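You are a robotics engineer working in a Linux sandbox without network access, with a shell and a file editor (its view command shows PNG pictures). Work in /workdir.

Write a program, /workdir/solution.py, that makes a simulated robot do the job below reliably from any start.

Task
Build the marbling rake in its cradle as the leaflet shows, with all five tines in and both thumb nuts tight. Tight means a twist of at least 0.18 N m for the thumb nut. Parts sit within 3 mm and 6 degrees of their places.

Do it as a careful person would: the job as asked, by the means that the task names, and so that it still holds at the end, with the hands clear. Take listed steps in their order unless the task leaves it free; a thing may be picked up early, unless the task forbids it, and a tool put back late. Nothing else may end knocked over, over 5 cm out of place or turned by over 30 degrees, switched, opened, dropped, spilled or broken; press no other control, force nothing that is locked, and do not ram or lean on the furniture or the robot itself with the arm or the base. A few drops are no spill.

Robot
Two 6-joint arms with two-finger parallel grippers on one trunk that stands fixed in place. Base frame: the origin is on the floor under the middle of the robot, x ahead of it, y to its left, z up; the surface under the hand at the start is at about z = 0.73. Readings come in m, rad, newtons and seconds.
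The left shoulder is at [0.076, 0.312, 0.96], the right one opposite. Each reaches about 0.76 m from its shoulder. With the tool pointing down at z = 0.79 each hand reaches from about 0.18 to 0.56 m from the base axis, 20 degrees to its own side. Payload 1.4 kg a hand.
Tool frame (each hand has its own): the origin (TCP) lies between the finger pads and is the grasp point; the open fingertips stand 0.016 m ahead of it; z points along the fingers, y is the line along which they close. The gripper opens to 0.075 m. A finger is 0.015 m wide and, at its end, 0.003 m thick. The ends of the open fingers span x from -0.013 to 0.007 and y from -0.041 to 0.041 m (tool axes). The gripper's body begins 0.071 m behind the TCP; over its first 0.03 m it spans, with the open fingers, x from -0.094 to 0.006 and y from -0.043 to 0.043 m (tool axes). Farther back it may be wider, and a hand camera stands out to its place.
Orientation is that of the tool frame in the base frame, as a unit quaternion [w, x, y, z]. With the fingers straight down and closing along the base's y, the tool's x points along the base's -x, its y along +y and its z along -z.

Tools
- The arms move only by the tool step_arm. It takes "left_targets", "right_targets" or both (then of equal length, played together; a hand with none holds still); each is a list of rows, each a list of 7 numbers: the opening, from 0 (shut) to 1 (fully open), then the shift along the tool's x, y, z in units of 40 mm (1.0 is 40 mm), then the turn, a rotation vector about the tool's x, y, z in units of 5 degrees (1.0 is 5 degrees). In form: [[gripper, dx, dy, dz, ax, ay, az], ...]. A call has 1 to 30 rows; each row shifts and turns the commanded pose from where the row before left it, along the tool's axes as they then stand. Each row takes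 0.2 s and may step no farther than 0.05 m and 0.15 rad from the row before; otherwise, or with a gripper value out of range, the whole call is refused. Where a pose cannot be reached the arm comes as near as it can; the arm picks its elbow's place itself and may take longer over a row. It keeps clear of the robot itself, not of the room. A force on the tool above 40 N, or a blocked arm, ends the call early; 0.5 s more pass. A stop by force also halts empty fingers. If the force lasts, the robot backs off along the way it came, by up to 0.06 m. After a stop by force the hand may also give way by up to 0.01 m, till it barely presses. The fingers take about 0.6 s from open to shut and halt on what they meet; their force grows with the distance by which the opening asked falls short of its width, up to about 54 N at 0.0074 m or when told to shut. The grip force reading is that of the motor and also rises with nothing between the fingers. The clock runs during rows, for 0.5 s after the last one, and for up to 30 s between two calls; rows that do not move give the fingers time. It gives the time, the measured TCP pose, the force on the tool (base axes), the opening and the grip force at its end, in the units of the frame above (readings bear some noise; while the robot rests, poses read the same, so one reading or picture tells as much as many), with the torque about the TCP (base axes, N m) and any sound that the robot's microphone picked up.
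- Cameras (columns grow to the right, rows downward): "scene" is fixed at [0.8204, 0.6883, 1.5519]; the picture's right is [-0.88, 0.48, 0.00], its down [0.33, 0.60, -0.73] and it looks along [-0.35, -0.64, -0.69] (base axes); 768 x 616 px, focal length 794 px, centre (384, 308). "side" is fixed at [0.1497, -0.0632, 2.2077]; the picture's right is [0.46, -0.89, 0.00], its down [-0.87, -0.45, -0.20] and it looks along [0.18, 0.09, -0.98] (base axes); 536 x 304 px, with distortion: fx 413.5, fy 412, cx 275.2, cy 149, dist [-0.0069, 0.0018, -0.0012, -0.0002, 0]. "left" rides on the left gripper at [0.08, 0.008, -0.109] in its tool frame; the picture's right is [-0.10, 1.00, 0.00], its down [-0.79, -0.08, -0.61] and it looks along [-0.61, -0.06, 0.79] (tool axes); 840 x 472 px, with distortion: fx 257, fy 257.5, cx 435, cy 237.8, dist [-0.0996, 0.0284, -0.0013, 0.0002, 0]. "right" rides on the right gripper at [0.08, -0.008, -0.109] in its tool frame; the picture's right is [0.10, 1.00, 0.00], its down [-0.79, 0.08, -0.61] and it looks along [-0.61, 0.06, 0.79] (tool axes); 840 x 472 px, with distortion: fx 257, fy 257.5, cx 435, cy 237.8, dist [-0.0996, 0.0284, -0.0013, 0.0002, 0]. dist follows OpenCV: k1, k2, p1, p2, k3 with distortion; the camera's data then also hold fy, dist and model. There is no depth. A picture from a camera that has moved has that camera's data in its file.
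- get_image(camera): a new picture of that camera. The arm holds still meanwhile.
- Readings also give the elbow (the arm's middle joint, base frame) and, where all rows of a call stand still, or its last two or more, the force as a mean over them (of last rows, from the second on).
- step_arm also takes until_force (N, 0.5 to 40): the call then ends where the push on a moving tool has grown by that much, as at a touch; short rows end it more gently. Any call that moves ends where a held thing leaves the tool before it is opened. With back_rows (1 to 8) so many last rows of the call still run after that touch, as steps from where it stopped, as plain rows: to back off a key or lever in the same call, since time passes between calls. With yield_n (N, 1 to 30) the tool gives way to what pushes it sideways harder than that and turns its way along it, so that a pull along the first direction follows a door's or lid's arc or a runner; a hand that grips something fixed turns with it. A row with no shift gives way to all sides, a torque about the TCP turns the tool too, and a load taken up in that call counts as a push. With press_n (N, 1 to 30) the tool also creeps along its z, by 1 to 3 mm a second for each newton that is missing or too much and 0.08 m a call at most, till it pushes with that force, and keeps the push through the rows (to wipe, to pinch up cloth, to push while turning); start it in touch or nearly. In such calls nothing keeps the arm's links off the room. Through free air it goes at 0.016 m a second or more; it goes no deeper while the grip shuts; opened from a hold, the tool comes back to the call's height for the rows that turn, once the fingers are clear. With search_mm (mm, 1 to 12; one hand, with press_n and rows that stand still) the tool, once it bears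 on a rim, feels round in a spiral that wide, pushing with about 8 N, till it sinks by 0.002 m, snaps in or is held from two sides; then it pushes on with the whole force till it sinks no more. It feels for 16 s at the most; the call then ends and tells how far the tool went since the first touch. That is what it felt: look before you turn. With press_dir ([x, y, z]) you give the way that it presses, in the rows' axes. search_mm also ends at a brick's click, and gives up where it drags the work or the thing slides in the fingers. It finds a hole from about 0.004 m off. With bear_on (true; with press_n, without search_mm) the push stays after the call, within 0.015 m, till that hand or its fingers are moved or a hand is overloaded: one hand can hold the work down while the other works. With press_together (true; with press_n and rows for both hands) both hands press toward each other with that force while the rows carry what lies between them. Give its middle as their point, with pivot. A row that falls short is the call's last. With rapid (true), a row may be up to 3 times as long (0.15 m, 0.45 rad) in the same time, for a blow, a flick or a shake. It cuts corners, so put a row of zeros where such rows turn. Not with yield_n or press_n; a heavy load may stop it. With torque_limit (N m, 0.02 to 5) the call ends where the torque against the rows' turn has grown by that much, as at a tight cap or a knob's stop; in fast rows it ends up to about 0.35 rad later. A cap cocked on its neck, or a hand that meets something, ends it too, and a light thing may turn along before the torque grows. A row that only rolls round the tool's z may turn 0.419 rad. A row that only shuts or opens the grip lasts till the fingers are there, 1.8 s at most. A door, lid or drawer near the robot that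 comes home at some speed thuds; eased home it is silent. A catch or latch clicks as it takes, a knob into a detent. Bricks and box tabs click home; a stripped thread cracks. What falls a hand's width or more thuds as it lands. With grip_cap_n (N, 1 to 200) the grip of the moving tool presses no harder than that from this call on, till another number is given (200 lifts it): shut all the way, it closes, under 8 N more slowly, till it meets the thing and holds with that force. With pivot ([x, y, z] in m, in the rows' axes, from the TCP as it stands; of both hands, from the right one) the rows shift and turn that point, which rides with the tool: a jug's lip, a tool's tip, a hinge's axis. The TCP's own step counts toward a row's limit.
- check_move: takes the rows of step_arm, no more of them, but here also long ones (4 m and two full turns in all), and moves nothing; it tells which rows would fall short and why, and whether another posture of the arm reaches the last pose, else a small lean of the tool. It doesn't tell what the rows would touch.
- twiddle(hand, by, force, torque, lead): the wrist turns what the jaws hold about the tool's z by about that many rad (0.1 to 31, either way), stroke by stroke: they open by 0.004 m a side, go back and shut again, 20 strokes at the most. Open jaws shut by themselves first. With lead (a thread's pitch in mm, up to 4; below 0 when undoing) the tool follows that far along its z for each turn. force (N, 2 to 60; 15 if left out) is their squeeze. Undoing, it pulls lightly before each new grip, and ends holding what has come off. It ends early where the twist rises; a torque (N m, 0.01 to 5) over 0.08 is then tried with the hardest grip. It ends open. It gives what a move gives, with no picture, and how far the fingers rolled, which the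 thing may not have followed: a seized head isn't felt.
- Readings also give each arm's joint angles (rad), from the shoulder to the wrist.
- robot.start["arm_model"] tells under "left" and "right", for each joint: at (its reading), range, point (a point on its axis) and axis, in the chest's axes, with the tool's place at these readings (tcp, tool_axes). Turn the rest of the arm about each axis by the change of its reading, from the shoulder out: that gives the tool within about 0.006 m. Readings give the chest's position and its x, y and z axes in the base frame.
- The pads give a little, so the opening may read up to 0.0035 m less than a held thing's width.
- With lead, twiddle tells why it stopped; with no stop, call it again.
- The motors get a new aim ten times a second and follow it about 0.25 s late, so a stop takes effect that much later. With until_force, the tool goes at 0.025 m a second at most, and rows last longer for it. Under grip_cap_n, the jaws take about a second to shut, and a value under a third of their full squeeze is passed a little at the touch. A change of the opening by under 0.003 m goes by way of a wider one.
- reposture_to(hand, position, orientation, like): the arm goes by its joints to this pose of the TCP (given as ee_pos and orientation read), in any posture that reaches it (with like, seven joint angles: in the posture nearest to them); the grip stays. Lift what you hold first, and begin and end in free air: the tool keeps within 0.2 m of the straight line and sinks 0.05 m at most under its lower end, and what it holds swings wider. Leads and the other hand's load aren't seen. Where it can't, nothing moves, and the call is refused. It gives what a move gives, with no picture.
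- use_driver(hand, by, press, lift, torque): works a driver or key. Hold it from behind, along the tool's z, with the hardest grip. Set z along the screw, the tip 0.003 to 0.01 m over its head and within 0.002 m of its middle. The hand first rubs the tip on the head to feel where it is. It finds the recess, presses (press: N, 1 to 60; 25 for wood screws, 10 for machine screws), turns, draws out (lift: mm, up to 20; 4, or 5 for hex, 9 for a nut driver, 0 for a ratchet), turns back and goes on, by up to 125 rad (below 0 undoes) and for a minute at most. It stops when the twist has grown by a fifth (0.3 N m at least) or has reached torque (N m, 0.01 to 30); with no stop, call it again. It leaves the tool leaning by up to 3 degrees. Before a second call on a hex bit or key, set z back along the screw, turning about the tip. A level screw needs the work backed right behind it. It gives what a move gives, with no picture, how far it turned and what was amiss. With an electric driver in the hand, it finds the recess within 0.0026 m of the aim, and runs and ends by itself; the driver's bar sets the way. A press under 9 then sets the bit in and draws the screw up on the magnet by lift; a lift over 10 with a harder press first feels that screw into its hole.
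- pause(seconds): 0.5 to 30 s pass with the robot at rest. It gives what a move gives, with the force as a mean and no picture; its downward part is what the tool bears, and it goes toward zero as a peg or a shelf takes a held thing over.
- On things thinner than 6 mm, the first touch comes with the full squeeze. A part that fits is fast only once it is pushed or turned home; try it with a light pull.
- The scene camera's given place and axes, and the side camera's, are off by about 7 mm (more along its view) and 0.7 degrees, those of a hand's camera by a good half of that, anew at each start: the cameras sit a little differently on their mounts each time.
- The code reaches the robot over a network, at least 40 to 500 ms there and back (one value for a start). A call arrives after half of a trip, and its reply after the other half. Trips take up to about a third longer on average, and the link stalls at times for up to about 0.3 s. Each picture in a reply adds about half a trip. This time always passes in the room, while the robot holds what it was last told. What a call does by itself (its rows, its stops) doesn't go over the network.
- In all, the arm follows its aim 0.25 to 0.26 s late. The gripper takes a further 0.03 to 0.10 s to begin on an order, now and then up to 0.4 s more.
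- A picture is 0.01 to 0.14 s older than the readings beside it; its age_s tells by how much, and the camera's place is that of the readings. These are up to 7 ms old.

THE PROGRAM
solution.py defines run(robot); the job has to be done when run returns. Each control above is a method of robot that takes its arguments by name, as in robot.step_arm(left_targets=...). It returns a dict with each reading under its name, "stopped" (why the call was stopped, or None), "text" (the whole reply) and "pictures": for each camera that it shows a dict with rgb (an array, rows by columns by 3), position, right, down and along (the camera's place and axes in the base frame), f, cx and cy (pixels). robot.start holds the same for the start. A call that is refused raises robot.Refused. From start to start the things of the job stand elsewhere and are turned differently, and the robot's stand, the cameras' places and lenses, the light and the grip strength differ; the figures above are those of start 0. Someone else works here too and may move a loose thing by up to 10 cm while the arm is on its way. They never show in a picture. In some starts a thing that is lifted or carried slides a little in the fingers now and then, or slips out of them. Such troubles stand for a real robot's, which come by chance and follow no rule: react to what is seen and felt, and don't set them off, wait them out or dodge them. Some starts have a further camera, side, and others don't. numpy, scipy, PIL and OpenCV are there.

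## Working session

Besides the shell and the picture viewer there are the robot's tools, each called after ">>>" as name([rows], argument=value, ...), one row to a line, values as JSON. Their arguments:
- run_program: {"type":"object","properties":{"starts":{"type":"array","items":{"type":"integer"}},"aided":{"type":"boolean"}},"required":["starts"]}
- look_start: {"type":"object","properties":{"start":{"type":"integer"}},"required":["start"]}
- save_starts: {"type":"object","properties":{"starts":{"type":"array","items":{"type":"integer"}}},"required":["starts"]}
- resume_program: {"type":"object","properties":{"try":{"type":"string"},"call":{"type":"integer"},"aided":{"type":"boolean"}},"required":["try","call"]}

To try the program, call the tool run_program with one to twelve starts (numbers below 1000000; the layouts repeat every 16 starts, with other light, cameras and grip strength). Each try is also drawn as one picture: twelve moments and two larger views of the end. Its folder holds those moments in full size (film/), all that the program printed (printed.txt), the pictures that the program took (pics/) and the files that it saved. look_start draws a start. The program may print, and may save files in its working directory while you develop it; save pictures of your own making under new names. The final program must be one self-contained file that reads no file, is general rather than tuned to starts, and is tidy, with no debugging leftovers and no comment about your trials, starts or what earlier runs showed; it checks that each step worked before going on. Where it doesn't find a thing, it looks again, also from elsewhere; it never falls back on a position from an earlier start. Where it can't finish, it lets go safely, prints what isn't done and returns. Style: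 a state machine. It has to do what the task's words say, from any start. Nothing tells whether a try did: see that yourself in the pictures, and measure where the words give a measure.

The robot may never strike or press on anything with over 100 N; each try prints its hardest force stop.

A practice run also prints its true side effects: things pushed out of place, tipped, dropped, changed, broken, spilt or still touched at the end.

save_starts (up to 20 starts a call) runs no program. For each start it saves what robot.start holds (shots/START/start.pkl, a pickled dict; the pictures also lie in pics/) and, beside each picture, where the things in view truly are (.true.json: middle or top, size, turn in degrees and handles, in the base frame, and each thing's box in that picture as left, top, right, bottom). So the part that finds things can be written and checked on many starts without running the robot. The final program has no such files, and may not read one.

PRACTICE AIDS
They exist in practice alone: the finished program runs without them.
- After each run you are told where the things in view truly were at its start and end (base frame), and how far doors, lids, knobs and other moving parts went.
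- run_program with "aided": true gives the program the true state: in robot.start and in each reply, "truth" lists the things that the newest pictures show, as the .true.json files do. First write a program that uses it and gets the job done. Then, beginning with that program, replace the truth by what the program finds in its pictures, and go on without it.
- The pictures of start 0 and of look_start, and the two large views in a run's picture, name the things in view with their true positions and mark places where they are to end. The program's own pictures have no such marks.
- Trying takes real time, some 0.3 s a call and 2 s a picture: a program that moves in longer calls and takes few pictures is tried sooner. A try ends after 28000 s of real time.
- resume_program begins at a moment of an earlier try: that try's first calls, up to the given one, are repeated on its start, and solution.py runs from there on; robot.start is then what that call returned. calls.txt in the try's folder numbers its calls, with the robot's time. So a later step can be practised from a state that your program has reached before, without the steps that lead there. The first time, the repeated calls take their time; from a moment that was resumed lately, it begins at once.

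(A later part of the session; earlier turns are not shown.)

```bash
cd /workdir && ls && cat build.sh && wc -l src/*.py exp/*.py && cat src/a_geometry.py
```

```text
an1.py
an2.py
an3.py
an3.txt
an4.py
an5.py
an6.py
an7.py
an8.py
build.sh
core.py
crop.py
dump.py
embed.py
exp
feas.py
kin.py
lv.py
mont.py
pics
plot.py
runs
shapefit.py
shots
solution.py
src
src_v1
start0
t1.py
t10.py
t11.py
t12.py
t2.py
t3.py
t4.py
t5.py
t6.py
t7.py
t8.py
t9.py
v
views.pkl
views5.pkl
vis0.py
zoom.py
#!/bin/bash
# usage: build.sh [extra files...]
cd /workdir
cat src/a_geometry.py src/b_vision.py src/c_arm.py src/d_world.py > core.py
cat core.py "$@" > solution.py
   270 src/a_geometry.py
   245 src/b_vision.py
   350 src/c_arm.py
   182 src/d_world.py
   141 src/e_grips.py
    68 src/e_tines.py
    61 src/f_handle.py
     2 exp/ckpt.py
    70 exp/dev.py
    40 exp/e10.py
    51 exp/e11.py
    71 exp/e12.py
    16 exp/e13.py
    86 exp/e6.py
    42 exp/e7.py
    35 exp/e8.py
    17 exp/e9.py
    38 exp/lib0.py
    64 exp/lib1.py
    41 exp/resume.py
  1890 total
"""Builds the marbling rake in its cradle: round tines, flat tines, handle bar, thumb nuts.

All places are given in the jig's frame: the origin lies on the floor under the middle of the
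rake head, y runs along the rake head, x away from the robot and z up.  The hand cameras find
their own pose against a model of the jig, which also calibrates the soft arms as they work.
"""
import itertools

import cv2
import numpy as np
from scipy.spatial import ConvexHull
from scipy.spatial.transform import Rotation

MM = 0.001
DEG = np.pi / 180
UP = np.array([0.0, 0.0, 1.0])


# ---------------------------------------------------------------- poses

def turn(vector):
    return Rotation.from_rotvec(vector).as_matrix()


def turn_vector(matrix):
    return Rotation.from_matrix(matrix).as_rotvec()


def pose_of(position=(0, 0, 0), axes=None):
    pose = np.eye(4)
    pose[:3, 3] = position
    if axes is not None:
        u, _, v = np.linalg.svd(axes)
        pose[:3, :3] = u @ v
    return pose


def flat_pose(x, y, z, yaw=0.0):
    return pose_of((x, y, z), turn(UP * yaw))


def inverse(pose):
    result = np.eye(4)
    result[:3, :3] = pose[:3, :3].T
    result[:3, 3] = -pose[:3, 3] @ pose[:3, :3]
    return result


def carry(pose, points):
    return np.asarray(points) @ pose[:3, :3].T + pose[:3, 3]


def spun(vector, centre=(0, 0, 0)):
    """The pose that turns about a centre."""
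    return displaced(np.eye(4), np.r_[0, 0, 0, vector], centre)


def displaced(pose, twist, centre=None):
    """The pose turned by twist[3:] about the centre and shifted by twist[:3]."""
    centre = pose[:3, 3] if centre is None else np.asarray(centre)
    spin = turn(twist[3:])
    result = np.eye(4)
    result[:3, :3] = spin @ pose[:3, :3]
    result[:3, 3] = centre + spin @ (pose[:3, 3] - centre) + twist[:3]
    return result


def shifted(pose, shift):
    return displaced(pose, np.r_[shift, 0, 0, 0])


def twist_between(start, end, point=(0, 0, 0)):
    """Shift of a point that rides with the pose, and the turn, from one pose to another."""
    return np.r_[carry(end, point) - carry(start, point), turn_vector(end[:3, :3] @ start[:3, :3].T)]


def spread(shift, angle):
    """A covariance of twists from standard deviations."""
    return np.diag(np.r_[np.broadcast_to(shift, 3), np.broadcast_to(angle, 3)] ** 2)


def spread_in(pose, shift, angle):
    """A covariance of twists from standard deviations along a pose's own axes."""
    axes = np.kron(np.eye(2), pose[:3, :3])
    return axes @ spread(shift, angle) @ axes.T


def tilt_of(pose):
    return float(np.arccos(np.clip(pose[2, 2], -1, 1)))


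def yaw_of(pose):
    return float(np.arctan2(pose[1, 0] - pose[0, 1], pose[0, 0] + pose[1, 1]))


def wrapped(angle, period=2 * np.pi):
    return (angle + period / 2) % period - period / 2


def heading_of(tool):
    """The direction in which the tool leans, or would lean: square to the line along which it closes."""
    return float(np.arctan2(-tool[0, 1], tool[1, 1]))


def tool_axes(yaw, lean):
    """Fingers down and closing level, leaning away from the camera toward the direction yaw."""
    return turn(UP * yaw) @ turn([0, -lean, 0]) @ np.diag([-1.0, 1.0, -1.0])


# ---------------------------------------------------------------- shapes

def box(xs, ys, zs):
    return np.array(list(itertools.product(xs, ys, zs)), float)


def ring(x, y, z, radius, count=24):
    angles = np.arange(count) * 2 * np.pi / count
    return np.c_[x + radius * np.cos(angles), y + radius * np.sin(angles), np.full(count, z)]


def rod(x, y, *levels, count=24):
    """An upright body of revolution from (z, radius) pairs."""
    return np.vstack([ring(x, y, z, radius, count) for z, radius in levels])


def along(start, end, spacing):
    count = max(1, int(np.linalg.norm(end - start) / spacing))
    return start + ((np.arange(count) + 0.5) / count)[:, None] * (end - start)


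class Shape:
    """A union of convex pieces, with outlines (marks) drawn on its faces."""

    def __init__(self, pieces, marks=(), spacing=2 * MM):
        self.pieces = pieces
        planes, samples = [], []
        for vertices in pieces:
            hull = ConvexHull(vertices)
            planes.append(np.unique(hull.equations.round(7), axis=0))
            for face, neighbours in enumerate(hull.neighbors):
                for k, other in enumerate(neighbours):
                    normals = hull.equations[[face, other], :3]
                    if other > face and normals[0] @ normals[1] < 0.9999:
                        start, end = vertices[np.delete(hull.simplices[face], k)]
                        samples.append(self._edge(start, end, normals, spacing))
        for outline in marks:
            for start, end in zip(outline, np.roll(outline, 1, axis=0)):
                samples.append(self._edge(start, end, np.zeros((2, 3)), spacing))
        self.planes = np.vstack(planes)
        self.first = np.cumsum([0] + [len(p) for p in planes[:-1]])
        self.points, self.tangents, self.side_a, self.side_b = np.split(np.vstack(samples), 4, axis=1)
        self.sharp = (self.side_a * self.side_b).sum(1) < 0.6
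        corners = np.vstack(pieces + [self.points])
        self.skin = corners[np.unique((corners / (3 * MM)).round(), axis=0, return_index=True)[1]]
        self.low, self.high = corners.min(0), corners.max(0)

    @staticmethod
    def _edge(start, end, normals, spacing):
        points = along(start, end, spacing)
        rest = np.r_[(end - start) / np.linalg.norm(end - start), normals.ravel()]
        return np.c_[points, np.tile(rest, (len(points), 1))]

    def distance(self, points):
        """A lower bound of each point's distance from the shape; below zero inside it."""
        heights = points @ self.planes[:, :3].T + self.planes[:, 3]
        return np.maximum.reduceat(heights, self.first, axis=-1).min(-1)

    def nearest(self, points, limit):
        """The least distance of any of the points, as far as it is below the limit."""
        near = points[((points > self.low - limit) & (points < self.high + limit)).all(1)]
        return min(limit, self.distance(near).min()) if len(near) else limit

    def hides(self, points, eye, margin):
        """Which points the shape, grown by the margin, hides from the eye."""
        here = points @ self.planes[:, :3].T + self.planes[:, 3] - margin
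        there = self.planes[:, :3] @ eye + self.planes[:, 3] - margin
        crossing = here / (here - there + 1e-12)
        enter = np.maximum.reduceat(np.where(there <= here, crossing, 0), self.first, axis=1)
        leave = np.minimum.reduceat(np.where(there > here, crossing, 1), self.first, axis=1)
        return (np.maximum(enter, 0) < np.minimum(leave, 1)).any(1)

    def outline(self, eye):
        """Indices of the edge samples that make a line in a picture taken from the eye."""
        sight = eye - self.points
        facing_a, facing_b = (sight * self.side_a).sum(1), (sight * self.side_b).sum(1)
        return np.flatnonzero(np.where(self.sharp, np.maximum(facing_a, facing_b) >= 0, facing_a * facing_b < 0))


def clearance(bodies, obstacles, limit=0.02):
    """The least distance between two lists of (shape, pose), as far as it is below the limit."""
    for (shape, pose), (other, other_pose) in itertools.product(bodies, obstacles):
        relative = inverse(other_pose) @ pose
        middle = carry(relative, (shape.low + shape.high) / 2)
        outside = np.maximum(np.maximum(other.low - middle, middle - other.high), 0)
        if np.linalg.norm(outside) < np.linalg.norm(shape.high - shape.low) / 2 + max(limit, 0):
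            limit = min(limit, other.nearest(carry(relative, shape.skin), max(limit, 0)),
                        shape.nearest(carry(inverse(relative), other.skin), max(limit, 0)))
    return limit


# ---------------------------------------------------------------- the jig and the parts

TABLE_Z, BOARD_Z, POST_Z, RAKE_Z, STUD_Z = 0.730, 0.741, 0.793, 0.795, 0.830
BOARD_X, BOARD_Y = (-0.090, 0.160), (-0.280, 0.280)
STUD_YS = (0.078, -0.078)
SEAT_YS = {"round": (0.052, 0.0, -0.052), "flat": (0.026, -0.026)}
POSTS = (("round", -0.035, 0.220), ("round", -0.035, 0.165), ("round", -0.035, -0.220),
         ("flat", 0.025, 0.195), ("flat", -0.035, -0.165))
HEAD_HEIGHT, TINE_LENGTH = 0.014, 0.050
BAR_THICKNESS, HANDLE_HEIGHT = 0.010, 0.048
NUT_RADIUS, BOSS_HEIGHT, NUT_HEIGHT = 0.0144, 0.005, 0.017

RAKE_PIECES = [box((-0.016, 0.016), (-0.096, 0.096), (0.779, RAKE_Z))] + [
    rod(0, y, (RAKE_Z, 0.004), (STUD_Z - 0.001, 0.004), (STUD_Z, 0.0031), count=16) for y in STUD_YS]
RAKE_HOLES = [ring(0, y, RAKE_Z, 0.0026, 12) for y in SEAT_YS["round"]] + [
    box((-0.0018, 0.0018), (y - 0.0063, y + 0.0063), (RAKE_Z,))[[0, 1, 3, 2]] for y in SEAT_YS["flat"]]
RAKE = Shape(RAKE_PIECES, RAKE_HOLES)
JIG = Shape([box(BOARD_X, BOARD_Y, (TABLE_Z, BOARD_Z))] + RAKE_PIECES
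            + [box((-0.027, 0.027), (s * 0.068, s * 0.1078), (BOARD_Z, 0.7909)) for s in (1, -1)]
            + [box((x - 0.013, x + 0.013), (y - 0.013, y + 0.013), (BOARD_Z, POST_Z)) for _, x, y in POSTS],
            RAKE_HOLES, 3 * MM)
TABLE_AND_LEAFLET = Shape([box((-0.6, 0.6), (-1, 1), (0.6, TABLE_Z)),
                           np.vstack([box((0.19, 0.6), (-0.4, 0.4), (TABLE_Z,)),
                                      box((0.30, 0.6), (-0.4, 0.4), (1.0,))])], spacing=1.0)
TRUNK = Shape([box((-0.12, 0.145), (-0.44, 0.44), (0.76, 0.88)), rod(0, 0, (0.88, 0.06), (1.6, 0.06), count=8)], spacing=1.0)

# A tine's origin lies under its head; that of the handle bar and of a nut in its bottom face.
SHAPES = {
    "round": Shape([rod(0, 0, (0, 0.007), (HEAD_HEIGHT - 0.0004, 0.007)),
                    rod(0, 0, (0, 0.0025), (-0.044, 0.0025), (-TINE_LENGTH, 0.0005), count=16)], spacing=1.5 * MM),
    "flat": Shape([box((-0.006, 0.006), (-0.008, 0.008), (0, HEAD_HEIGHT - 0.0004)),
                   np.vstack([box((-0.0015, 0.0015), (-0.006, 0.006), (0, -0.044)),
                              box((-0.0004, 0.0004), (-0.003, 0.003), (-TINE_LENGTH,))])], spacing=1.5 * MM),
    "handle": Shape([box((-0.014, 0.014), (-0.096, 0.096), (0, BAR_THICKNESS)),
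                     np.vstack([box((-0.007, 0.007), (-0.026, 0.026), (BAR_THICKNESS,)),
                                box((-0.007, 0.007), (-0.032, 0.032), (0.040,)),
                                box((-0.007, 0.007), (-0.0305, 0.0305), (0.045,)),
                                box((-0.006, 0.006), (-0.026, 0.026), (HANDLE_HEIGHT - 0.0003,))])],
                    [ring(0, y, BAR_THICKNESS, 0.0042, 12) for y in STUD_YS]),
    "nut": Shape([rod(0, 0, (BOSS_HEIGHT, NUT_RADIUS), (NUT_HEIGHT, NUT_RADIUS), count=36),
                  rod(0, 0, (0, 0.007), (BOSS_HEIGHT, 0.007))],
                 [ring(0, 0, z, 0.0041, 16) for z in (0, NUT_HEIGHT)], 1.5 * MM),
}

# ---------------------------------------------------------------- the hand, in the tool's frame

FULL_OPENING = 0.075
FINGERTIP = np.array([0.006, 0.0, 0.016])
FINGERTIP_THICKNESS = 0.0034
FINGER_SECTIONS = ((0.016, -0.004, FINGERTIP_THICKNESS), (-0.004, -0.020, 0.0085), (-0.038, -0.048, 0.022),
                   (-0.058, -0.088, 0.026), (-0.072, -0.090, 0.026))


def finger_shape(side):
    sections = [box((back, FINGERTIP[0]), (0, side * thickness), (z,)) for z, back, thickness in FINGER_SECTIONS]
    return Shape([np.vstack(pair) for pair in zip(sections, sections[1:])], spacing=4 * MM)


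FINGERS = {side: finger_shape(side) for side in (1, -1)}
PALM = Shape([box((-0.094, 0.006), (-0.043, 0.043), (-0.101, -0.066)),
              rod(-0.044, 0, (-0.101, 0.031), (-0.240, 0.031), count=12)], spacing=8 * MM)
CAMERA_HOUSING = Shape([box((-0.015, 0.080), (-0.012, 0.012), (-0.122, -0.109)),
                        box((0.072, 0.102), (-0.021, 0.021), (-0.132, -0.103))], spacing=6 * MM)


def hand_bodies(tool, opening):
    """(shape, pose) of the fingers and the palm."""
    return [(FINGERS[s], tool @ pose_of((0, s * opening / 2, 0))) for s in (1, -1)] + [(PALM, tool)]
```

```bash
cd /workdir && cat src/b_vision.py
```

```text
# ---------------------------------------------------------------- pictures

class View:
    """A picture with its lens and the camera's pose."""

    def __init__(self, picture):
        self.rgb = np.asarray(picture["rgb"])
        self.size = np.array(self.rgb.shape[1::-1])
        self.pose = pose_of(picture["position"], np.array([picture["right"], picture["down"], picture["along"]]).T)
        self.focal = np.array([picture["f"], picture.get("fy", picture["f"])], float)
        self.centre = np.array([picture["cx"], picture["cy"]]) - 0.5
        self.lens = np.array(picture.get("dist", np.zeros(5)), float)
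        self.tone = cv2.GaussianBlur(np.sqrt(self.rgb.astype(np.float32) / 255), (0, 0), 0.7)
        self.blockers = []
        self._directions = None
        steps = np.linalg.norm(self.tone[::3, 1::3][:, :-1] - self.tone[::3, 2::3][:, :len(self.tone[0, 1::3]) - 1], axis=2)
        self.faint = float(np.clip(3.5 * np.median(steps), 0.008, 0.03))

    @property
    def eye(self):
        return self.pose[:3, 3]

    def project(self, points):
        local = (points - self.eye) @ self.pose[:3, :3]
        depth = np.maximum(local[..., 2], 1e-3)
        x, y = np.clip(local[..., 0] / depth, -3, 3), np.clip(local[..., 1] / depth, -3, 3)
        k1, k2, p1, p2, k3 = self.lens
        r2 = x * x + y * y
        gain = 1 + r2 * (k1 + r2 * (k2 + r2 * k3))
        return np.stack([x * gain + 2 * p1 * x * y + p2 * (r2 + 2 * x * x),
                         y * gain + p1 * (r2 + 2 * y * y) + 2 * p2 * x * y], -1) * self.focal + self.centre

    def rays(self, pixels):
        matrix = np.array([[self.focal[0], 0, self.centre[0]], [0, self.focal[1], self.centre[1]], [0, 0, 1]])
        flat = cv2.undistortPointsIter(np.array(pixels, float).reshape(-1, 1, 2), matrix, self.lens, None, None,
                                       (cv2.TERM_CRITERIA_COUNT, 40, 0)).reshape(-1, 2)
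        rays = np.c_[flat, np.ones(len(flat))] @ self.pose[:3, :3].T
        return rays / np.linalg.norm(rays, axis=1, keepdims=True)

    def frames(self, points, border=4):
        pixels = self.project(points)
        ahead = (points - self.eye) @ self.pose[:3, 2] > 0.02
        return ahead & (pixels > border).all(-1) & (pixels < self.size - 1 - border).all(-1)

    def unhidden(self, points, bodies, margin=0.5 * MM):
        free = np.ones(len(points), bool)
        for shape, pose in bodies:
            back = inverse(pose)
            free[free] = ~shape.hides(carry(back, points[free]), carry(back, self.eye), margin)
        return free

    def shows(self, points, bodies):
        return self.frames(points) & self.unhidden(points, bodies + self.blockers)

    def normals(self, points, tangents):
        step = self.project(points + 1e-4 * tangents) - self.project(points)
        step /= np.linalg.norm(step, axis=1, keepdims=True) + 1e-12
        return np.c_[-step[:, 1], step[:, 0]]

    def edge_samples(self, shape, pose, others=(), border=4):
        """Points and tangents of a shape's edges that this picture should show, a few pixels apart."""
        eye = carry(inverse(pose), self.eye)
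        chosen = shape.outline(eye)
        chosen = chosen[self.frames(carry(pose, shape.points[chosen]), border)]
        points, tangents = carry(pose, shape.points[chosen]), shape.tangents[chosen] @ pose[:3, :3].T
        slope = np.arctan2(*self.normals(points, tangents).T) % np.pi
        cells = np.c_[self.project(points) // 4, slope // 0.8]
        order = np.argsort(np.linalg.norm(points - self.eye, axis=1))
        seen = order[~shape.hides(shape.points[chosen[order]], eye, -0.1 * MM)]
        seen = seen[np.unique(cells[seen], axis=0, return_index=True)[1]]
        seen = seen[self.unhidden(points[seen], others, 0.0)]
        seen = seen[self.unhidden(points[seen], self.blockers, 1.2 * MM)]
        return points[seen], tangents[seen]

    def edges_near(self, pixels, normals, reach):
        """For each pixel the offsets along its normal of the three strongest edges, and their weights."""
        offsets = np.arange(-reach - 1, reach + 1.01, 0.5)
        across = normals[:, ::-1] * [1, -1]
        profile = 0
        for aside in (-1.2, 0, 1.2):
            spots = (pixels[:, None] + aside * across[:, None] + offsets[:, None] * normals[:, None]).astype(np.float32)
            profile = profile + cv2.remap(self.tone, spots, None, cv2.INTER_CUBIC, borderMode=cv2.BORDER_REPLICATE) / 3
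        contrast = np.linalg.norm(profile[:, 2:] - profile[:, :-2], axis=2)
        slope = np.linalg.norm(profile[:, 2:] ** 2 - profile[:, :-2] ** 2, axis=2)
        before, here, after = slope[:, :-2], slope[:, 1:-1], slope[:, 2:]
        strength = np.where((here >= before) & (here > after), contrast[:, 1:-1], 0)
        places = offsets[2:-2] + 0.25 * np.clip((before - after) / np.minimum(before - 2 * here + after, -1e-9), -1, 1)
        best = np.argsort(-strength, axis=1)[:, :3]
        strength = np.take_along_axis(strength, best, 1)
        return np.take_along_axis(places, best, 1), np.clip((strength / self.faint - 0.5) / 1.5, 0, 1)

    def directions(self, blur):
        """The edges' directions as doubled angles, blurred."""
        if self._directions is None:
            smooth = cv2.GaussianBlur(self.tone, (0, 0), 0.8)
            gx, gy = (cv2.Sobel(smooth, cv2.CV_32F, *order) / 8 for order in ((1, 0), (0, 1)))
            xx, yy, xy = (gx * gx).sum(2), (gy * gy).sum(2), (gx * gy).sum(2)
            self._directions = np.dstack([xx - yy, 2 * xy]) / (xx + yy + self.faint ** 2)[..., None]
        return cv2.GaussianBlur(self._directions, (0, 0), blur)


def look_up(image, pixels):
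    """The image's values at pixels of the shape (rows, columns, 2); zero outside it."""
    pixels = pixels.astype(np.float32)
    return np.concatenate([cv2.remap(image, pixels[k:k + 30000], None, cv2.INTER_LINEAR)
                           for k in range(0, len(pixels), 30000)])


def twisted(points, twists, centre):
    """The points under each of several twists."""
    return (points - centre) @ turn(twists[:, 3:]).transpose(0, 2, 1) + centre + twists[:, None, :3]


class Fit:
    """Aligns a shape's edges with those in some pictures, by a twist about a centre."""

    PIXEL_NOISE = 1.0

    def __init__(self, shape, pose, views, prior, centre=None, others=()):
        self.shape, self.start, self.views, self.prior, self.others = shape, pose, views, prior, others
        self.centre = pose[:3, 3].copy() if centre is None else np.array(centre)
        self.twist = np.zeros(6)
        self.information = np.zeros((6, 6))
        self.support, self.count = 0.0, 0

    @property
    def pose(self):
        return displaced(self.start, self.twist, self.centre)

    @property
    def covariance(self):
        return np.linalg.inv(self.information + np.linalg.inv(self.prior))

    def _samples(self, border):
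        """Per picture: the visible edge points, carried back to the starting pose, and their normals."""
        pose = self.pose
        back = self.start @ inverse(pose)
        for view in self.views:
            points, tangents = view.edge_samples(self.shape, pose, self.others, border)
            if len(points) > 3:
                yield view, carry(back, points), view.normals(points, tangents)

    def search(self, blurs=(8, 6, 4, 4, 3, 3, 2, 1.5), tries=900, seed=0):
        """A rough search through the prior's range, by drawing twists and keeping the best."""
        random = np.random.RandomState(seed)
        samples = []
        for view, points, normals in self._samples(-20):
            few = random.permutation(len(points))[:200]
            x, y = normals[few].T
            samples.append((view, points[few], np.c_[x * x - y * y, 2 * x * y]))
        if not samples:
            return self
        mean, covariance, stiffness = self.twist, self.prior, np.linalg.inv(self.prior)
        for blur in blurs:
            twists = random.multivariate_normal(mean, covariance, tries)
            score = sum((look_up(view.directions(blur), view.project(twisted(points, twists, self.centre))) * way)
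                        .sum(2).mean(1) for view, points, way in samples) / len(samples)
            score -= 0.002 * (twists @ stiffness * twists).sum(1)
            best = twists[np.argsort(-score)[:tries // 22]]
            mean, covariance = best.mean(0), 1.5 * np.cov(best.T) + 0.03 * covariance
        self.twist = mean
        return self

    def refine(self, reach=4.0):
        """Robust least squares on the distances between the shape's edges and the pictures'."""
        stiffness = np.linalg.inv(self.prior)
        nudges = np.vstack([np.zeros(6), 1e-5 * np.eye(6)])
        for reach, widths in ((reach, np.linspace(reach / 2, 1.0, 5)), (2.0, (0.7, 0.5, 0.5))):
            found = []
            for view, points, normals in self._samples(4):
                pixels = view.project(twisted(points, self.twist[None], self.centre)[0])
                offsets, weights = view.edges_near(pixels, normals, reach)
                found.append((view, points, normals, (pixels * normals).sum(1)[:, None] + offsets, weights))
            if not found:
                self.information, self.support, self.count = np.zeros((6, 6)), 0.0, 0
                return self
            for width in widths:
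                self.information, pull, hits = np.zeros((6, 6)), np.zeros(6), []
                for view, points, normals, places, weights in found:
                    reached = (view.project(twisted(points, self.twist + nudges, self.centre)) * normals).sum(2)
                    slopes = (reached[1:] - reached[0]).T / 1e-5
                    misses = reached[0][:, None] - places
                    shares = weights / (1 + (misses / width) ** 2) ** 2
                    pick = shares.argmax(1)[:, None]
                    miss, share, weight = (np.take_along_axis(a, pick, 1)[:, 0] for a in (misses, shares, weights))
                    share = np.sqrt(share * weight) / self.PIXEL_NOISE ** 2
                    self.information += slopes.T @ (slopes * share[:, None])
                    pull += slopes.T @ (share * miss)
                    hits.append(np.minimum(2 * weight, 1) * (abs(miss) < 0.8))
                self.twist = self.twist - np.linalg.solve(self.information + stiffness, pull + stiffness @ self.twist)
        hits = np.concatenate(hits)
        self.support, self.count = float(hits.mean()), len(hits)
        return self

    def solve(self, good, searches=3, blurs=(8, 6, 4, 4, 3, 3, 2, 1.5)):
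        """Refines from the starting pose, and searches more widely while the edges do not bear it out."""
        self.refine()
        best = (self.support, self.count, self.twist, self.information)
        for seed in range(searches):
            if best[0] >= good:
                break
            self.twist = np.zeros(6)
            self.search(blurs, seed=seed).refine()
            if self.support > best[0]:
                best = (self.support, self.count, self.twist, self.information)
        self.support, self.count, self.twist, self.information = best
        return self


def find_jig(view):
    """The jig's pose in the frame of a picture's camera data, sought all over the table, or None."""
    middle = np.array([0.0, 0.0, 0.77])
    spots = np.array(list(itertools.product(np.arange(0.36, 0.72, 0.008), np.arange(-0.32, 0.32, 0.008))))
    directions, candidates = view.directions(3.5), []
    for yaw in np.arange(-24, 25, 4) * DEG:
        pose = flat_pose(0.53, 0, 0, yaw)
        points, tangents = view.edge_samples(JIG, pose, border=-200)
        few = np.random.RandomState(0).permutation(len(points))[:220]
        x, y = view.normals(points[few], tangents[few]).T
        moved = points[few] + np.c_[spots - pose[:2, 3], np.zeros(len(spots))][:, None]
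        scores = (look_up(directions, view.project(moved)) * np.c_[x * x - y * y, 2 * x * y]).sum(2).mean(1)
        candidates += [(scores[k], flat_pose(*spots[k], 0, yaw)) for k in np.argsort(-scores)[:2]]
    for _, pose in sorted(candidates, key=lambda c: -c[0])[:4]:
        fit = Fit(JIG, pose, [view], spread(0.012, (0.015, 0.015, 0.04)), carry(pose, middle)).solve(0.7, 2)
        if fit.support > 0.5 and fit.count > 250:
            return fit.pose
    return None


def fingertip_pixel(view, expected):
    """Where a dark fingertip ends against a brighter background near the expected pixel, or None."""
    zoom, (left, top) = 8, expected.round().astype(int) - 22
    patch = view.rgb[top:top + 44, left:left + 44].astype(np.float32).mean(2)
    patch = cv2.resize(patch, None, fx=zoom, fy=zoom, interpolation=cv2.INTER_CUBIC)
    dark, bright = np.percentile(patch, 3), np.median(patch[:len(patch) // 2])
    _, labels, stats, _ = cv2.connectedComponentsWithStats((patch < (dark + bright) / 2).astype(np.uint8))
    if bright < 1.6 * dark or len(stats) < 2:
        return None
    rows, columns = np.nonzero(labels == 1 + stats[1:, cv2.CC_STAT_AREA].argmax())
    tip, lower = (columns[rows == rows.min() + int(depth * zoom)] for depth in (1.5, 7))
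    if rows.min() < zoom or not 2 * zoom < len(tip) < 7 * zoom or not 5 * zoom < len(lower) < 13 * zoom:
        return None
    return (np.array([tip.mean(), rows.min() - 0.5]) + 0.5) / zoom - 0.5 + [left, top]
```

```bash
cd /workdir && cat src/c_arm.py
```

```text
# ---------------------------------------------------------------- the arms

class Chain:
    """An arm's nominal kinematics, in the base frame."""

    MOVING = [0, 1, 3, 4, 5, 6]

    def __init__(self, model, chest):
        self.rest = np.array(model["at"])[self.MOVING]
        self.low, self.high = np.array(model["range"])[self.MOVING].T
        self.points = carry(chest, np.array(model["point"])[self.MOVING])
        axes = np.array(model["axis"])[self.MOVING] @ chest[:3, :3].T
        self.axes = axes / np.linalg.norm(axes, axis=1, keepdims=True)
        self.crosses = np.array([np.cross(np.eye(3), axis) for axis in self.axes])
        self.tool = chest @ pose_of(model["tcp"], np.array(model["tool_axes"]).T)

    def forward(self, joints):
        """The tool's pose, and the joints' points and axes."""
        angles = (joints - self.rest)[:, None, None]
        spins = np.eye(3) + np.sin(angles) * self.crosses + (1 - np.cos(angles)) * (self.crosses @ self.crosses)
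        steps = np.tile(np.eye(4), (6, 1, 1))
        steps[:, :3, :3] = spins
        steps[:, :3, 3] = self.points - np.einsum("kij,kj->ki", spins, self.points)
        links = np.array(list(itertools.accumulate(steps, np.matmul)))
        points = np.einsum("kij,kj->ki", links[:, :3, :3], self.points) + links[:, :3, 3]
        return links[-1] @ self.tool, points, np.einsum("kij,kj->ki", links[:, :3, :3], self.axes)

    def jacobian(self, joints, point=(0, 0, 0)):
        tool, points, axes = self.forward(joints)
        return tool, np.vstack([np.cross(axes, carry(tool, point) - points).T, axes.T])

    def elbow_up(self, tools):
        """Joint angles for an array of poses, in closed form; where they are out of reach the elbow is straight."""
        normal, roll_axis = self.axes[1], self.axes[5]
        outward = np.cross(normal, UP)
        wrist = self.points[5] + roll_axis * ((self.points[4] - self.points[5]) @ roll_axis)
        moves = tools @ inverse(self.tool)
        wrists, rolls = moves[..., :3, :] @ np.r_[wrist, 1] - self.points[0], moves[..., :3, :3] @ roll_axis
        outwards = wrists * (1, 1, 0) / np.linalg.norm(wrists[..., :2], axis=-1, keepdims=True)

        def in_plane(vectors, out):
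            return vectors[..., 2] + 1j * (vectors * out).sum(-1)

        shoulder, upper, fore, hand = in_plane(np.diff([*self.points[:4], wrist], axis=0), outward)
        pitch = np.angle(in_plane(rolls, outwards) / in_plane(roll_axis, outward))
        span = in_plane(wrists, outwards) - hand * np.exp(1j * pitch) - shoulder
        bend = np.arccos(np.clip((abs(span) ** 2 - abs(upper) ** 2 - abs(fore) ** 2) / (2 * abs(upper * fore)), -1, 1))
        lift = np.angle(span / upper / (abs(upper) + abs(fore) * np.exp(1j * bend)))
        bend -= np.angle(fore / upper)
        normals = np.cross(UP, outwards)
        hinge, marks = np.cross(normals, rolls), moves[..., :3, :3] @ self.axes[4]
        return self.rest + np.stack([
            self.axes[0, 2] * np.arctan2(outwards @ normal, outwards @ outward), lift, bend, wrapped(pitch - lift - bend),
            np.arcsin(roll_axis @ normal) - np.arcsin(np.clip((rolls * normals).sum(-1), -1, 1)),
            wrapped(np.arctan2((np.cross(hinge, marks) * rolls).sum(-1), (hinge * marks).sum(-1)) + self.rest[5]) - self.rest[5]], -1)

    def solve(self, target, joints):
        """Joint angles for the target near the given ones, or None."""
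        scale = np.array([1, 1, 1, 0.2, 0.2, 0.2])
        last = np.inf
        for count in range(40):
            tool, slopes = self.jacobian(joints)
            miss = twist_between(tool, target) * scale
            size = np.linalg.norm(miss)
            if size < 2e-5:
                return joints
            if count > 6 and size > 0.97 * last:
                break
            last, slopes = size, slopes * scale[:, None]
            step = np.linalg.solve(slopes.T @ slopes + 2e-5 * np.eye(6), slopes.T @ miss)
            joints = np.clip(joints + step * min(1, 0.4 / abs(step).max()), self.low, self.high)
        return None


class Calibration:
    """A Kalman filter for where the tool and its camera truly are, given the motors' angles."""

    OFFSETS, SAG, PLAY, BASE, FLANGE, MOUNT = (slice(0, 6), slice(6, 8), slice(8, 14), slice(14, 20),
                                               slice(20, 23), slice(23, 26))
    PLAY_SIZE = np.array([2.0, 2.0, 2.0, 3.0, 3.0, 4.0]) * 1e-3

    def __init__(self, chain, jig_in_base, mount):
        self.chain, self.base, self.mount = chain, inverse(jig_in_base), mount
        self.state = np.zeros(26)
        self.covariance = np.diag(np.r_[0.012, 0.02, 0.02, 0.04, 0.04, 0.06, 0.02, 0.02, self.PLAY_SIZE,
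                                        0.015, 0.015, 0.006, 0.008, 0.012, 0.015, [0.003] * 3, [0.006] * 3] ** 2)
        self.last_joints = None

    def _parts(self, joints, state):
        _, points, _ = self.chain.forward(joints)
        overhang = np.linalg.norm(points[3, :2] - points[1:3, :2], axis=1) / 0.25 - (1.6, 0.9)
        offsets = state[self.OFFSETS] + state[self.PLAY]
        offsets[1:3] += state[self.SAG] * overhang
        base = self.base @ displaced(np.eye(4), state[self.BASE], self.chain.points[0])
        return offsets, base, pose_of(state[self.FLANGE])

    def tool(self, joints, state=None):
        offsets, base, flange = self._parts(joints, self.state if state is None else state)
        return base @ self.chain.forward(joints + offsets)[0] @ flange

    def camera_in_tool(self, state=None):
        return displaced(self.mount, np.r_[0, 0, 0, (self.state if state is None else state)[self.MOUNT]], FINGERTIP)

    def camera(self, joints, state=None):
        return self.tool(joints, state) @ self.camera_in_tool(state)

    def jacobian(self, joints, point):
        offsets, base, flange = self._parts(joints, self.state)
        slopes = self.chain.jacobian(joints + offsets, carry(flange, point))[1]
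        return np.kron(np.eye(2), base[:3, :3]) @ slopes

    def postures(self, tools):
        """Rough motor angles for an array of poses."""
        offsets, base, flange = self._parts(self.chain.rest, self.state)
        return self.chain.elbow_up(inverse(base) @ tools @ inverse(flange)) - self.state[self.OFFSETS]

    def joints_for(self, tool, near):
        """Motor angles that truly bring the tool to the pose, or None."""
        for _ in range(2):
            offsets, base, flange = self._parts(near, self.state)
            found = self.chain.solve(inverse(base) @ tool @ inverse(flange), near + offsets)
            if found is None:
                return None
            near = found - offsets
        return near

    def _slopes(self, joints, state):
        camera = self.camera(joints, state)
        return camera, np.array([twist_between(camera, self.camera(joints, state + 1e-5 * unit)) / 1e-5
                                 for unit in np.eye(len(state))]).T

    def predict(self, joints):
        """The camera's expected pose and the covariance of its twist."""
        if self.last_joints is not None:
            kept = np.ones(len(self.state))
            kept[self.PLAY] = 0.85 * np.exp(-abs(joints - self.last_joints).max() / 0.4)
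            self.state *= kept
            self.covariance *= np.outer(kept, kept)
            self.covariance[self.PLAY, self.PLAY] += np.diag((1 - kept[self.PLAY] ** 2) * self.PLAY_SIZE ** 2)
        self.last_joints = joints
        camera, slopes = self._slopes(joints, self.state)
        return camera, slopes @ self.covariance @ slopes.T + spread(0.3 * MM, 0.001)

    def update(self, joints, camera, information):
        """Takes in a camera pose that was measured with this information matrix."""
        noise = np.linalg.inv(information + spread(1.0, 1.0)) + spread(0.05 * MM, 2e-4)
        state = self.state
        for _ in range(3):
            expected, slopes = self._slopes(joints, state)
            gain = self.covariance @ slopes.T @ np.linalg.inv(slopes @ self.covariance @ slopes.T + noise)
            state = self.state + gain @ (twist_between(expected, camera) + slopes @ (state - self.state))
        rest = np.eye(len(state)) - gain @ slopes
        self.state, self.covariance = state, rest @ self.covariance @ rest.T + gain @ noise @ gain.T


class Setback(Exception):
    """A step did not work out; the state machine decides how to go on."""


class Interrupted(Setback):
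    """The robot ended a move early."""


class Arm:
    """Moves one hand to true poses, allowing for the friction in its soft joints, and takes its pictures."""

    FRICTION = np.array([6.2, 15.0, 5.0, 4.0, 4.5, 5.5]) * 1e-3
    BACKLASH = 0.0028

    def __init__(self, robot, side, jig_in_base):
        self.robot, self.side, self.sign = robot, side, 1 if side == "left" else -1
        start = robot.start
        self.chain = Chain(start["arm_model"][side], pose_of(start["chest position"], np.array(start["chest axes"]).T))
        self.joints = np.array(start[side + "_joint angles"])[Chain.MOVING]
        self.take(start)
        self.aim, self.bias = self.joints.copy(), np.zeros(6)
        self.command = self.chain.forward(self.aim)[0]
        mount = inverse(self.command) @ View(start["pictures"][side]).pose
        self.calibration = Calibration(self.chain, jig_in_base, mount)
        self.grip, self.held, self.parked = 1.0, None, True

    def take(self, reply, aims=()):
        """Reads the joints from a reply; the first link trails its motor by the backlash."""
        self.reply = reply
        joints = np.array(reply[self.side + "_joint angles"])[Chain.MOVING]
        tool, slopes = self.chain.jacobian(joints)
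        slopes = slopes[:3]
        miss = np.array(reply[self.side + "_ee_pos"]) - tool[:3, 3]
        joints += slopes.T @ np.linalg.solve(slopes @ slopes.T + 0.03 * np.eye(3), miss)
        link = self.joints[0]
        for aim in aims:
            link = np.clip(link, aim[0] - 2 * self.FRICTION[0], aim[0] + 2 * self.FRICTION[0])
        joints[0] = np.clip(link, joints[0] - self.BACKLASH, joints[0] + self.BACKLASH)
        self.joints = joints
        self.opening = float(reply[self.side + "_width"])

    @property
    def tool(self):
        return self.calibration.tool(self.joints)

    def joints_for(self, tool, near=None):
        return self.calibration.joints_for(tool, self.joints if near is None else near)

    def posture(self, tool):
        """Joint angles for the tool's pose with the elbow up, or None."""
        return self.joints_for(tool, np.clip(self.calibration.postures(tool), self.chain.low, self.chain.high))

    def ease(self, tools):
        """How well the arm takes each of an array of poses: 1 with room to spare, 0 at a joint's or the reach's end."""
        joints = self.calibration.postures(tools)
        room = np.minimum(joints - self.chain.low, self.chain.high - joints).min(-1)
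        return np.minimum(np.minimum(room, (joints[..., 2] - 0.42) / 2) / 0.25, 1)

    def raised(self, joints, angle):
        """The joint angles with the shoulder drawn up and the hand's lean kept."""
        return np.clip(joints + angle * np.array([0, -1, 0, 1, 0, 0]), self.chain.low + 0.03, self.chain.high - 0.03)

    def play(self, aims, grips=None, **options):
        """Runs through joint aims, one row each unless a step is too long for that."""
        rows, marks, pose = [], [], self.command
        for aim, grip in zip(aims, [self.grip] * len(aims) if grips is None else grips):
            start, target = pose, self.chain.forward(aim)[0]
            whole = twist_between(start, target)
            count = int(max(np.linalg.norm(whole[:3]) / 0.048, np.linalg.norm(whole[3:]) / 0.145)) + 1
            for k in range(1, count + 1):
                following = displaced(start, whole * k / count)
                step = inverse(pose) @ following
                rows.append([float(v) for v in (grip, *step[:3, 3] / 0.04, *turn_vector(step[:3, :3]) / (5 * DEG))])
                marks.append((following, aim, grip))
                pose = following
        for first in range(0, len(rows), 30):
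            reply = self.robot.step_arm(**{self.side + "_targets": rows[first:first + 30]}, **options)
            self.take(reply, [aim for _, aim, _ in marks[first:first + 30]])
            self.command, self.aim, self.grip = marks[first:first + 30][-1]
            if reply["stopped"]:
                self.relax("the commanded pose is now the measured one" in reply["stopped"])
                raise Interrupted(f"the {self.side} arm was stopped: {reply['stopped']}")

    def relax(self, done):
        """Sets the commanded pose to where the hand is, unless the robot has done so."""
        self.aim = self.joints.copy()
        self.command = self.chain.forward(self.aim)[0]
        if not done:
            x, y, z, w = Rotation.from_matrix(self.command[:3, :3]).as_quat()
            self.take(self.robot.reposture_to(hand=self.side, position=self.command[:3, 3].tolist(),
                                              orientation=[float(v) for v in (w, x, y, z)],
                                              like=self.reply[self.side + "_joint angles"]))

    def aims_along(self, path):
        """Joint aims that draw the joints along a path of joint angles, against their friction."""
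        aims, ways, last = [], np.zeros(6), self.joints
        for joints in path:
            moving = abs(joints - last) > 0.0005
            ways, last = np.where(moving, np.sign(joints - last), ways), np.where(moving, joints, last)
            aims.append(joints + self.bias + ways * self.FRICTION)
        return aims

    def follow(self, path, free=True):
        """Follows joint angles; in free air, what is missed at the end corrects later aims."""
        self.play(self.aims_along(path))
        if free:
            self.bias = np.clip(self.bias + np.clip(0.5 * (path[-1] - self.joints), -0.004, 0.004), -0.025, 0.025)

    def line(self, target, step=0.02, point=(0, 0, 0)):
        """Joint angles along a straight line of a point of the tool, easing out at the end."""
        start, near = self.tool, self.joints
        whole = twist_between(start, target, point)
        count = int(max(np.linalg.norm(whole[:3]), 0.22 * np.linalg.norm(whole[3:])) / step) + 1
        path = []
        for share in [*np.arange(1, count) / count, 1 - 0.45 / count, 1 - 0.1 / count, 1]:
            near = self.joints_for(displaced(start, whole * share, carry(start, point)), near)
            if near is None:
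                raise Setback(f"the {self.side} arm cannot reach along a line")
            path.append(near)
        return path

    def glide(self, target, step=0.02, point=(0, 0, 0), free=True):
        self.follow(self.line(target, step, point), free)

    def swing(self, corners):
        """Moves through joint angles on straight lines between them, easing into each."""
        path, start = [], self.joints
        for end in corners:
            distance = np.linalg.norm((self.calibration.tool(end) - self.calibration.tool(start))[:3, 3])
            count = int(max(abs(end - start).max() / 0.1, distance / 0.03)) + 3
            path += [start + share * (end - start) for share in np.sin(np.arange(1, count + 1) / count * np.pi / 2)]
            start = end
        self.follow(path)

    def misses(self, target, point, tolerance):
        return abs(twist_between(self.tool, target, point) / tolerance).max() > 1

    def settle(self, target, point, tolerance, rounds=4):
        """Brings a point of the tool to its place, within a tolerance for each part of the twist.

        The large joints stick and slip, so the last millimetres are left to the wrist where it can make them.
        """
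        for _ in range(rounds):
            if not self.misses(target, point, tolerance):
                return
            miss = twist_between(self.tool, target, point) / tolerance
            slopes = self.calibration.jacobian(self.joints, point) / tolerance[:, None]
            for free in ([3, 4, 5], [0, 3, 4, 5], [0, 2, 3, 4, 5], [0, 1, 2, 3, 4, 5]):
                change = np.zeros(6)
                change[free] = np.linalg.lstsq(slopes[:, free], miss, rcond=None)[0]
                if abs(miss - slopes @ change).max() < 0.6:
                    break
            change[abs(change) * abs(slopes).max(0) < 0.25] = 0
            self.follow([self.joints + 0.6 * change, self.joints + change])

    def set_grip(self, opening, **options):
        self.play([self.joints + self.bias] * 2, [float(np.clip(opening / FULL_OPENING, 0, 1))] * 2, **options)

    def bodies_at(self, tool, opening=None):
        held = [(self.held.shape, tool @ self.held.in_hand)] if self.held else []
        return hand_bodies(tool, self.opening if opening is None else opening) + [(CAMERA_HOUSING, tool)] + held

    def bodies(self):
        return self.bodies_at(self.tool)

    def measure_fingertips(self, view):
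        """How far the fingertips are from where the camera's nominal mount puts them, or None."""
        pose, view.pose = view.pose, self.calibration.mount
        across = np.array([0, self.opening + FINGERTIP_THICKNESS, 0])
        pixels = [fingertip_pixel(view, view.project(FINGERTIP + s * across / 2)) for s in (-0.99, 0.99)]
        result = None
        if all(pixel is not None for pixel in pixels):
            first, second = view.rays(pixels)
            depths = np.linalg.lstsq(np.c_[-first, second], across, rcond=None)[0]
            result = view.eye + (depths[0] * first + depths[1] * second) / 2 - FINGERTIP
        view.pose = pose
        return result if result is not None and np.linalg.norm(result) < 0.018 else None

    def look(self, things, other_hand):
        """Takes a picture and places it against the jig, which the things and the other hand may hide in part."""
        view = View(self.robot.get_image(camera=self.side)["pictures"][self.side])
        view.pose, prior = self.calibration.predict(self.joints)
        view.blockers = [body for body in self.bodies() if body[0] is not CAMERA_HOUSING] + other_hand
        rough = np.sqrt(prior[3:, 3:].trace()) > 0.03
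        fit = Fit(JIG, np.eye(4), [view], 2 * prior, view.eye, things)
        fit.solve(0.8 if rough else 0.68, 5 if rough else 2, (10, 8, 6, 6, 4, 4, 3, 2, 1.5) if rough else (4, 3, 2, 1.5))
        view.support = fit.support
        view.placed = fit.support > 0.55 and fit.count > (300 if rough else 40)
        if view.placed:
            self.calibration.update(self.joints, inverse(fit.pose) @ view.pose, fit.information)
            view.pose = self.calibration.camera(self.joints)
        view.blockers = hand_bodies(self.tool, self.opening) + other_hand
        return view
```

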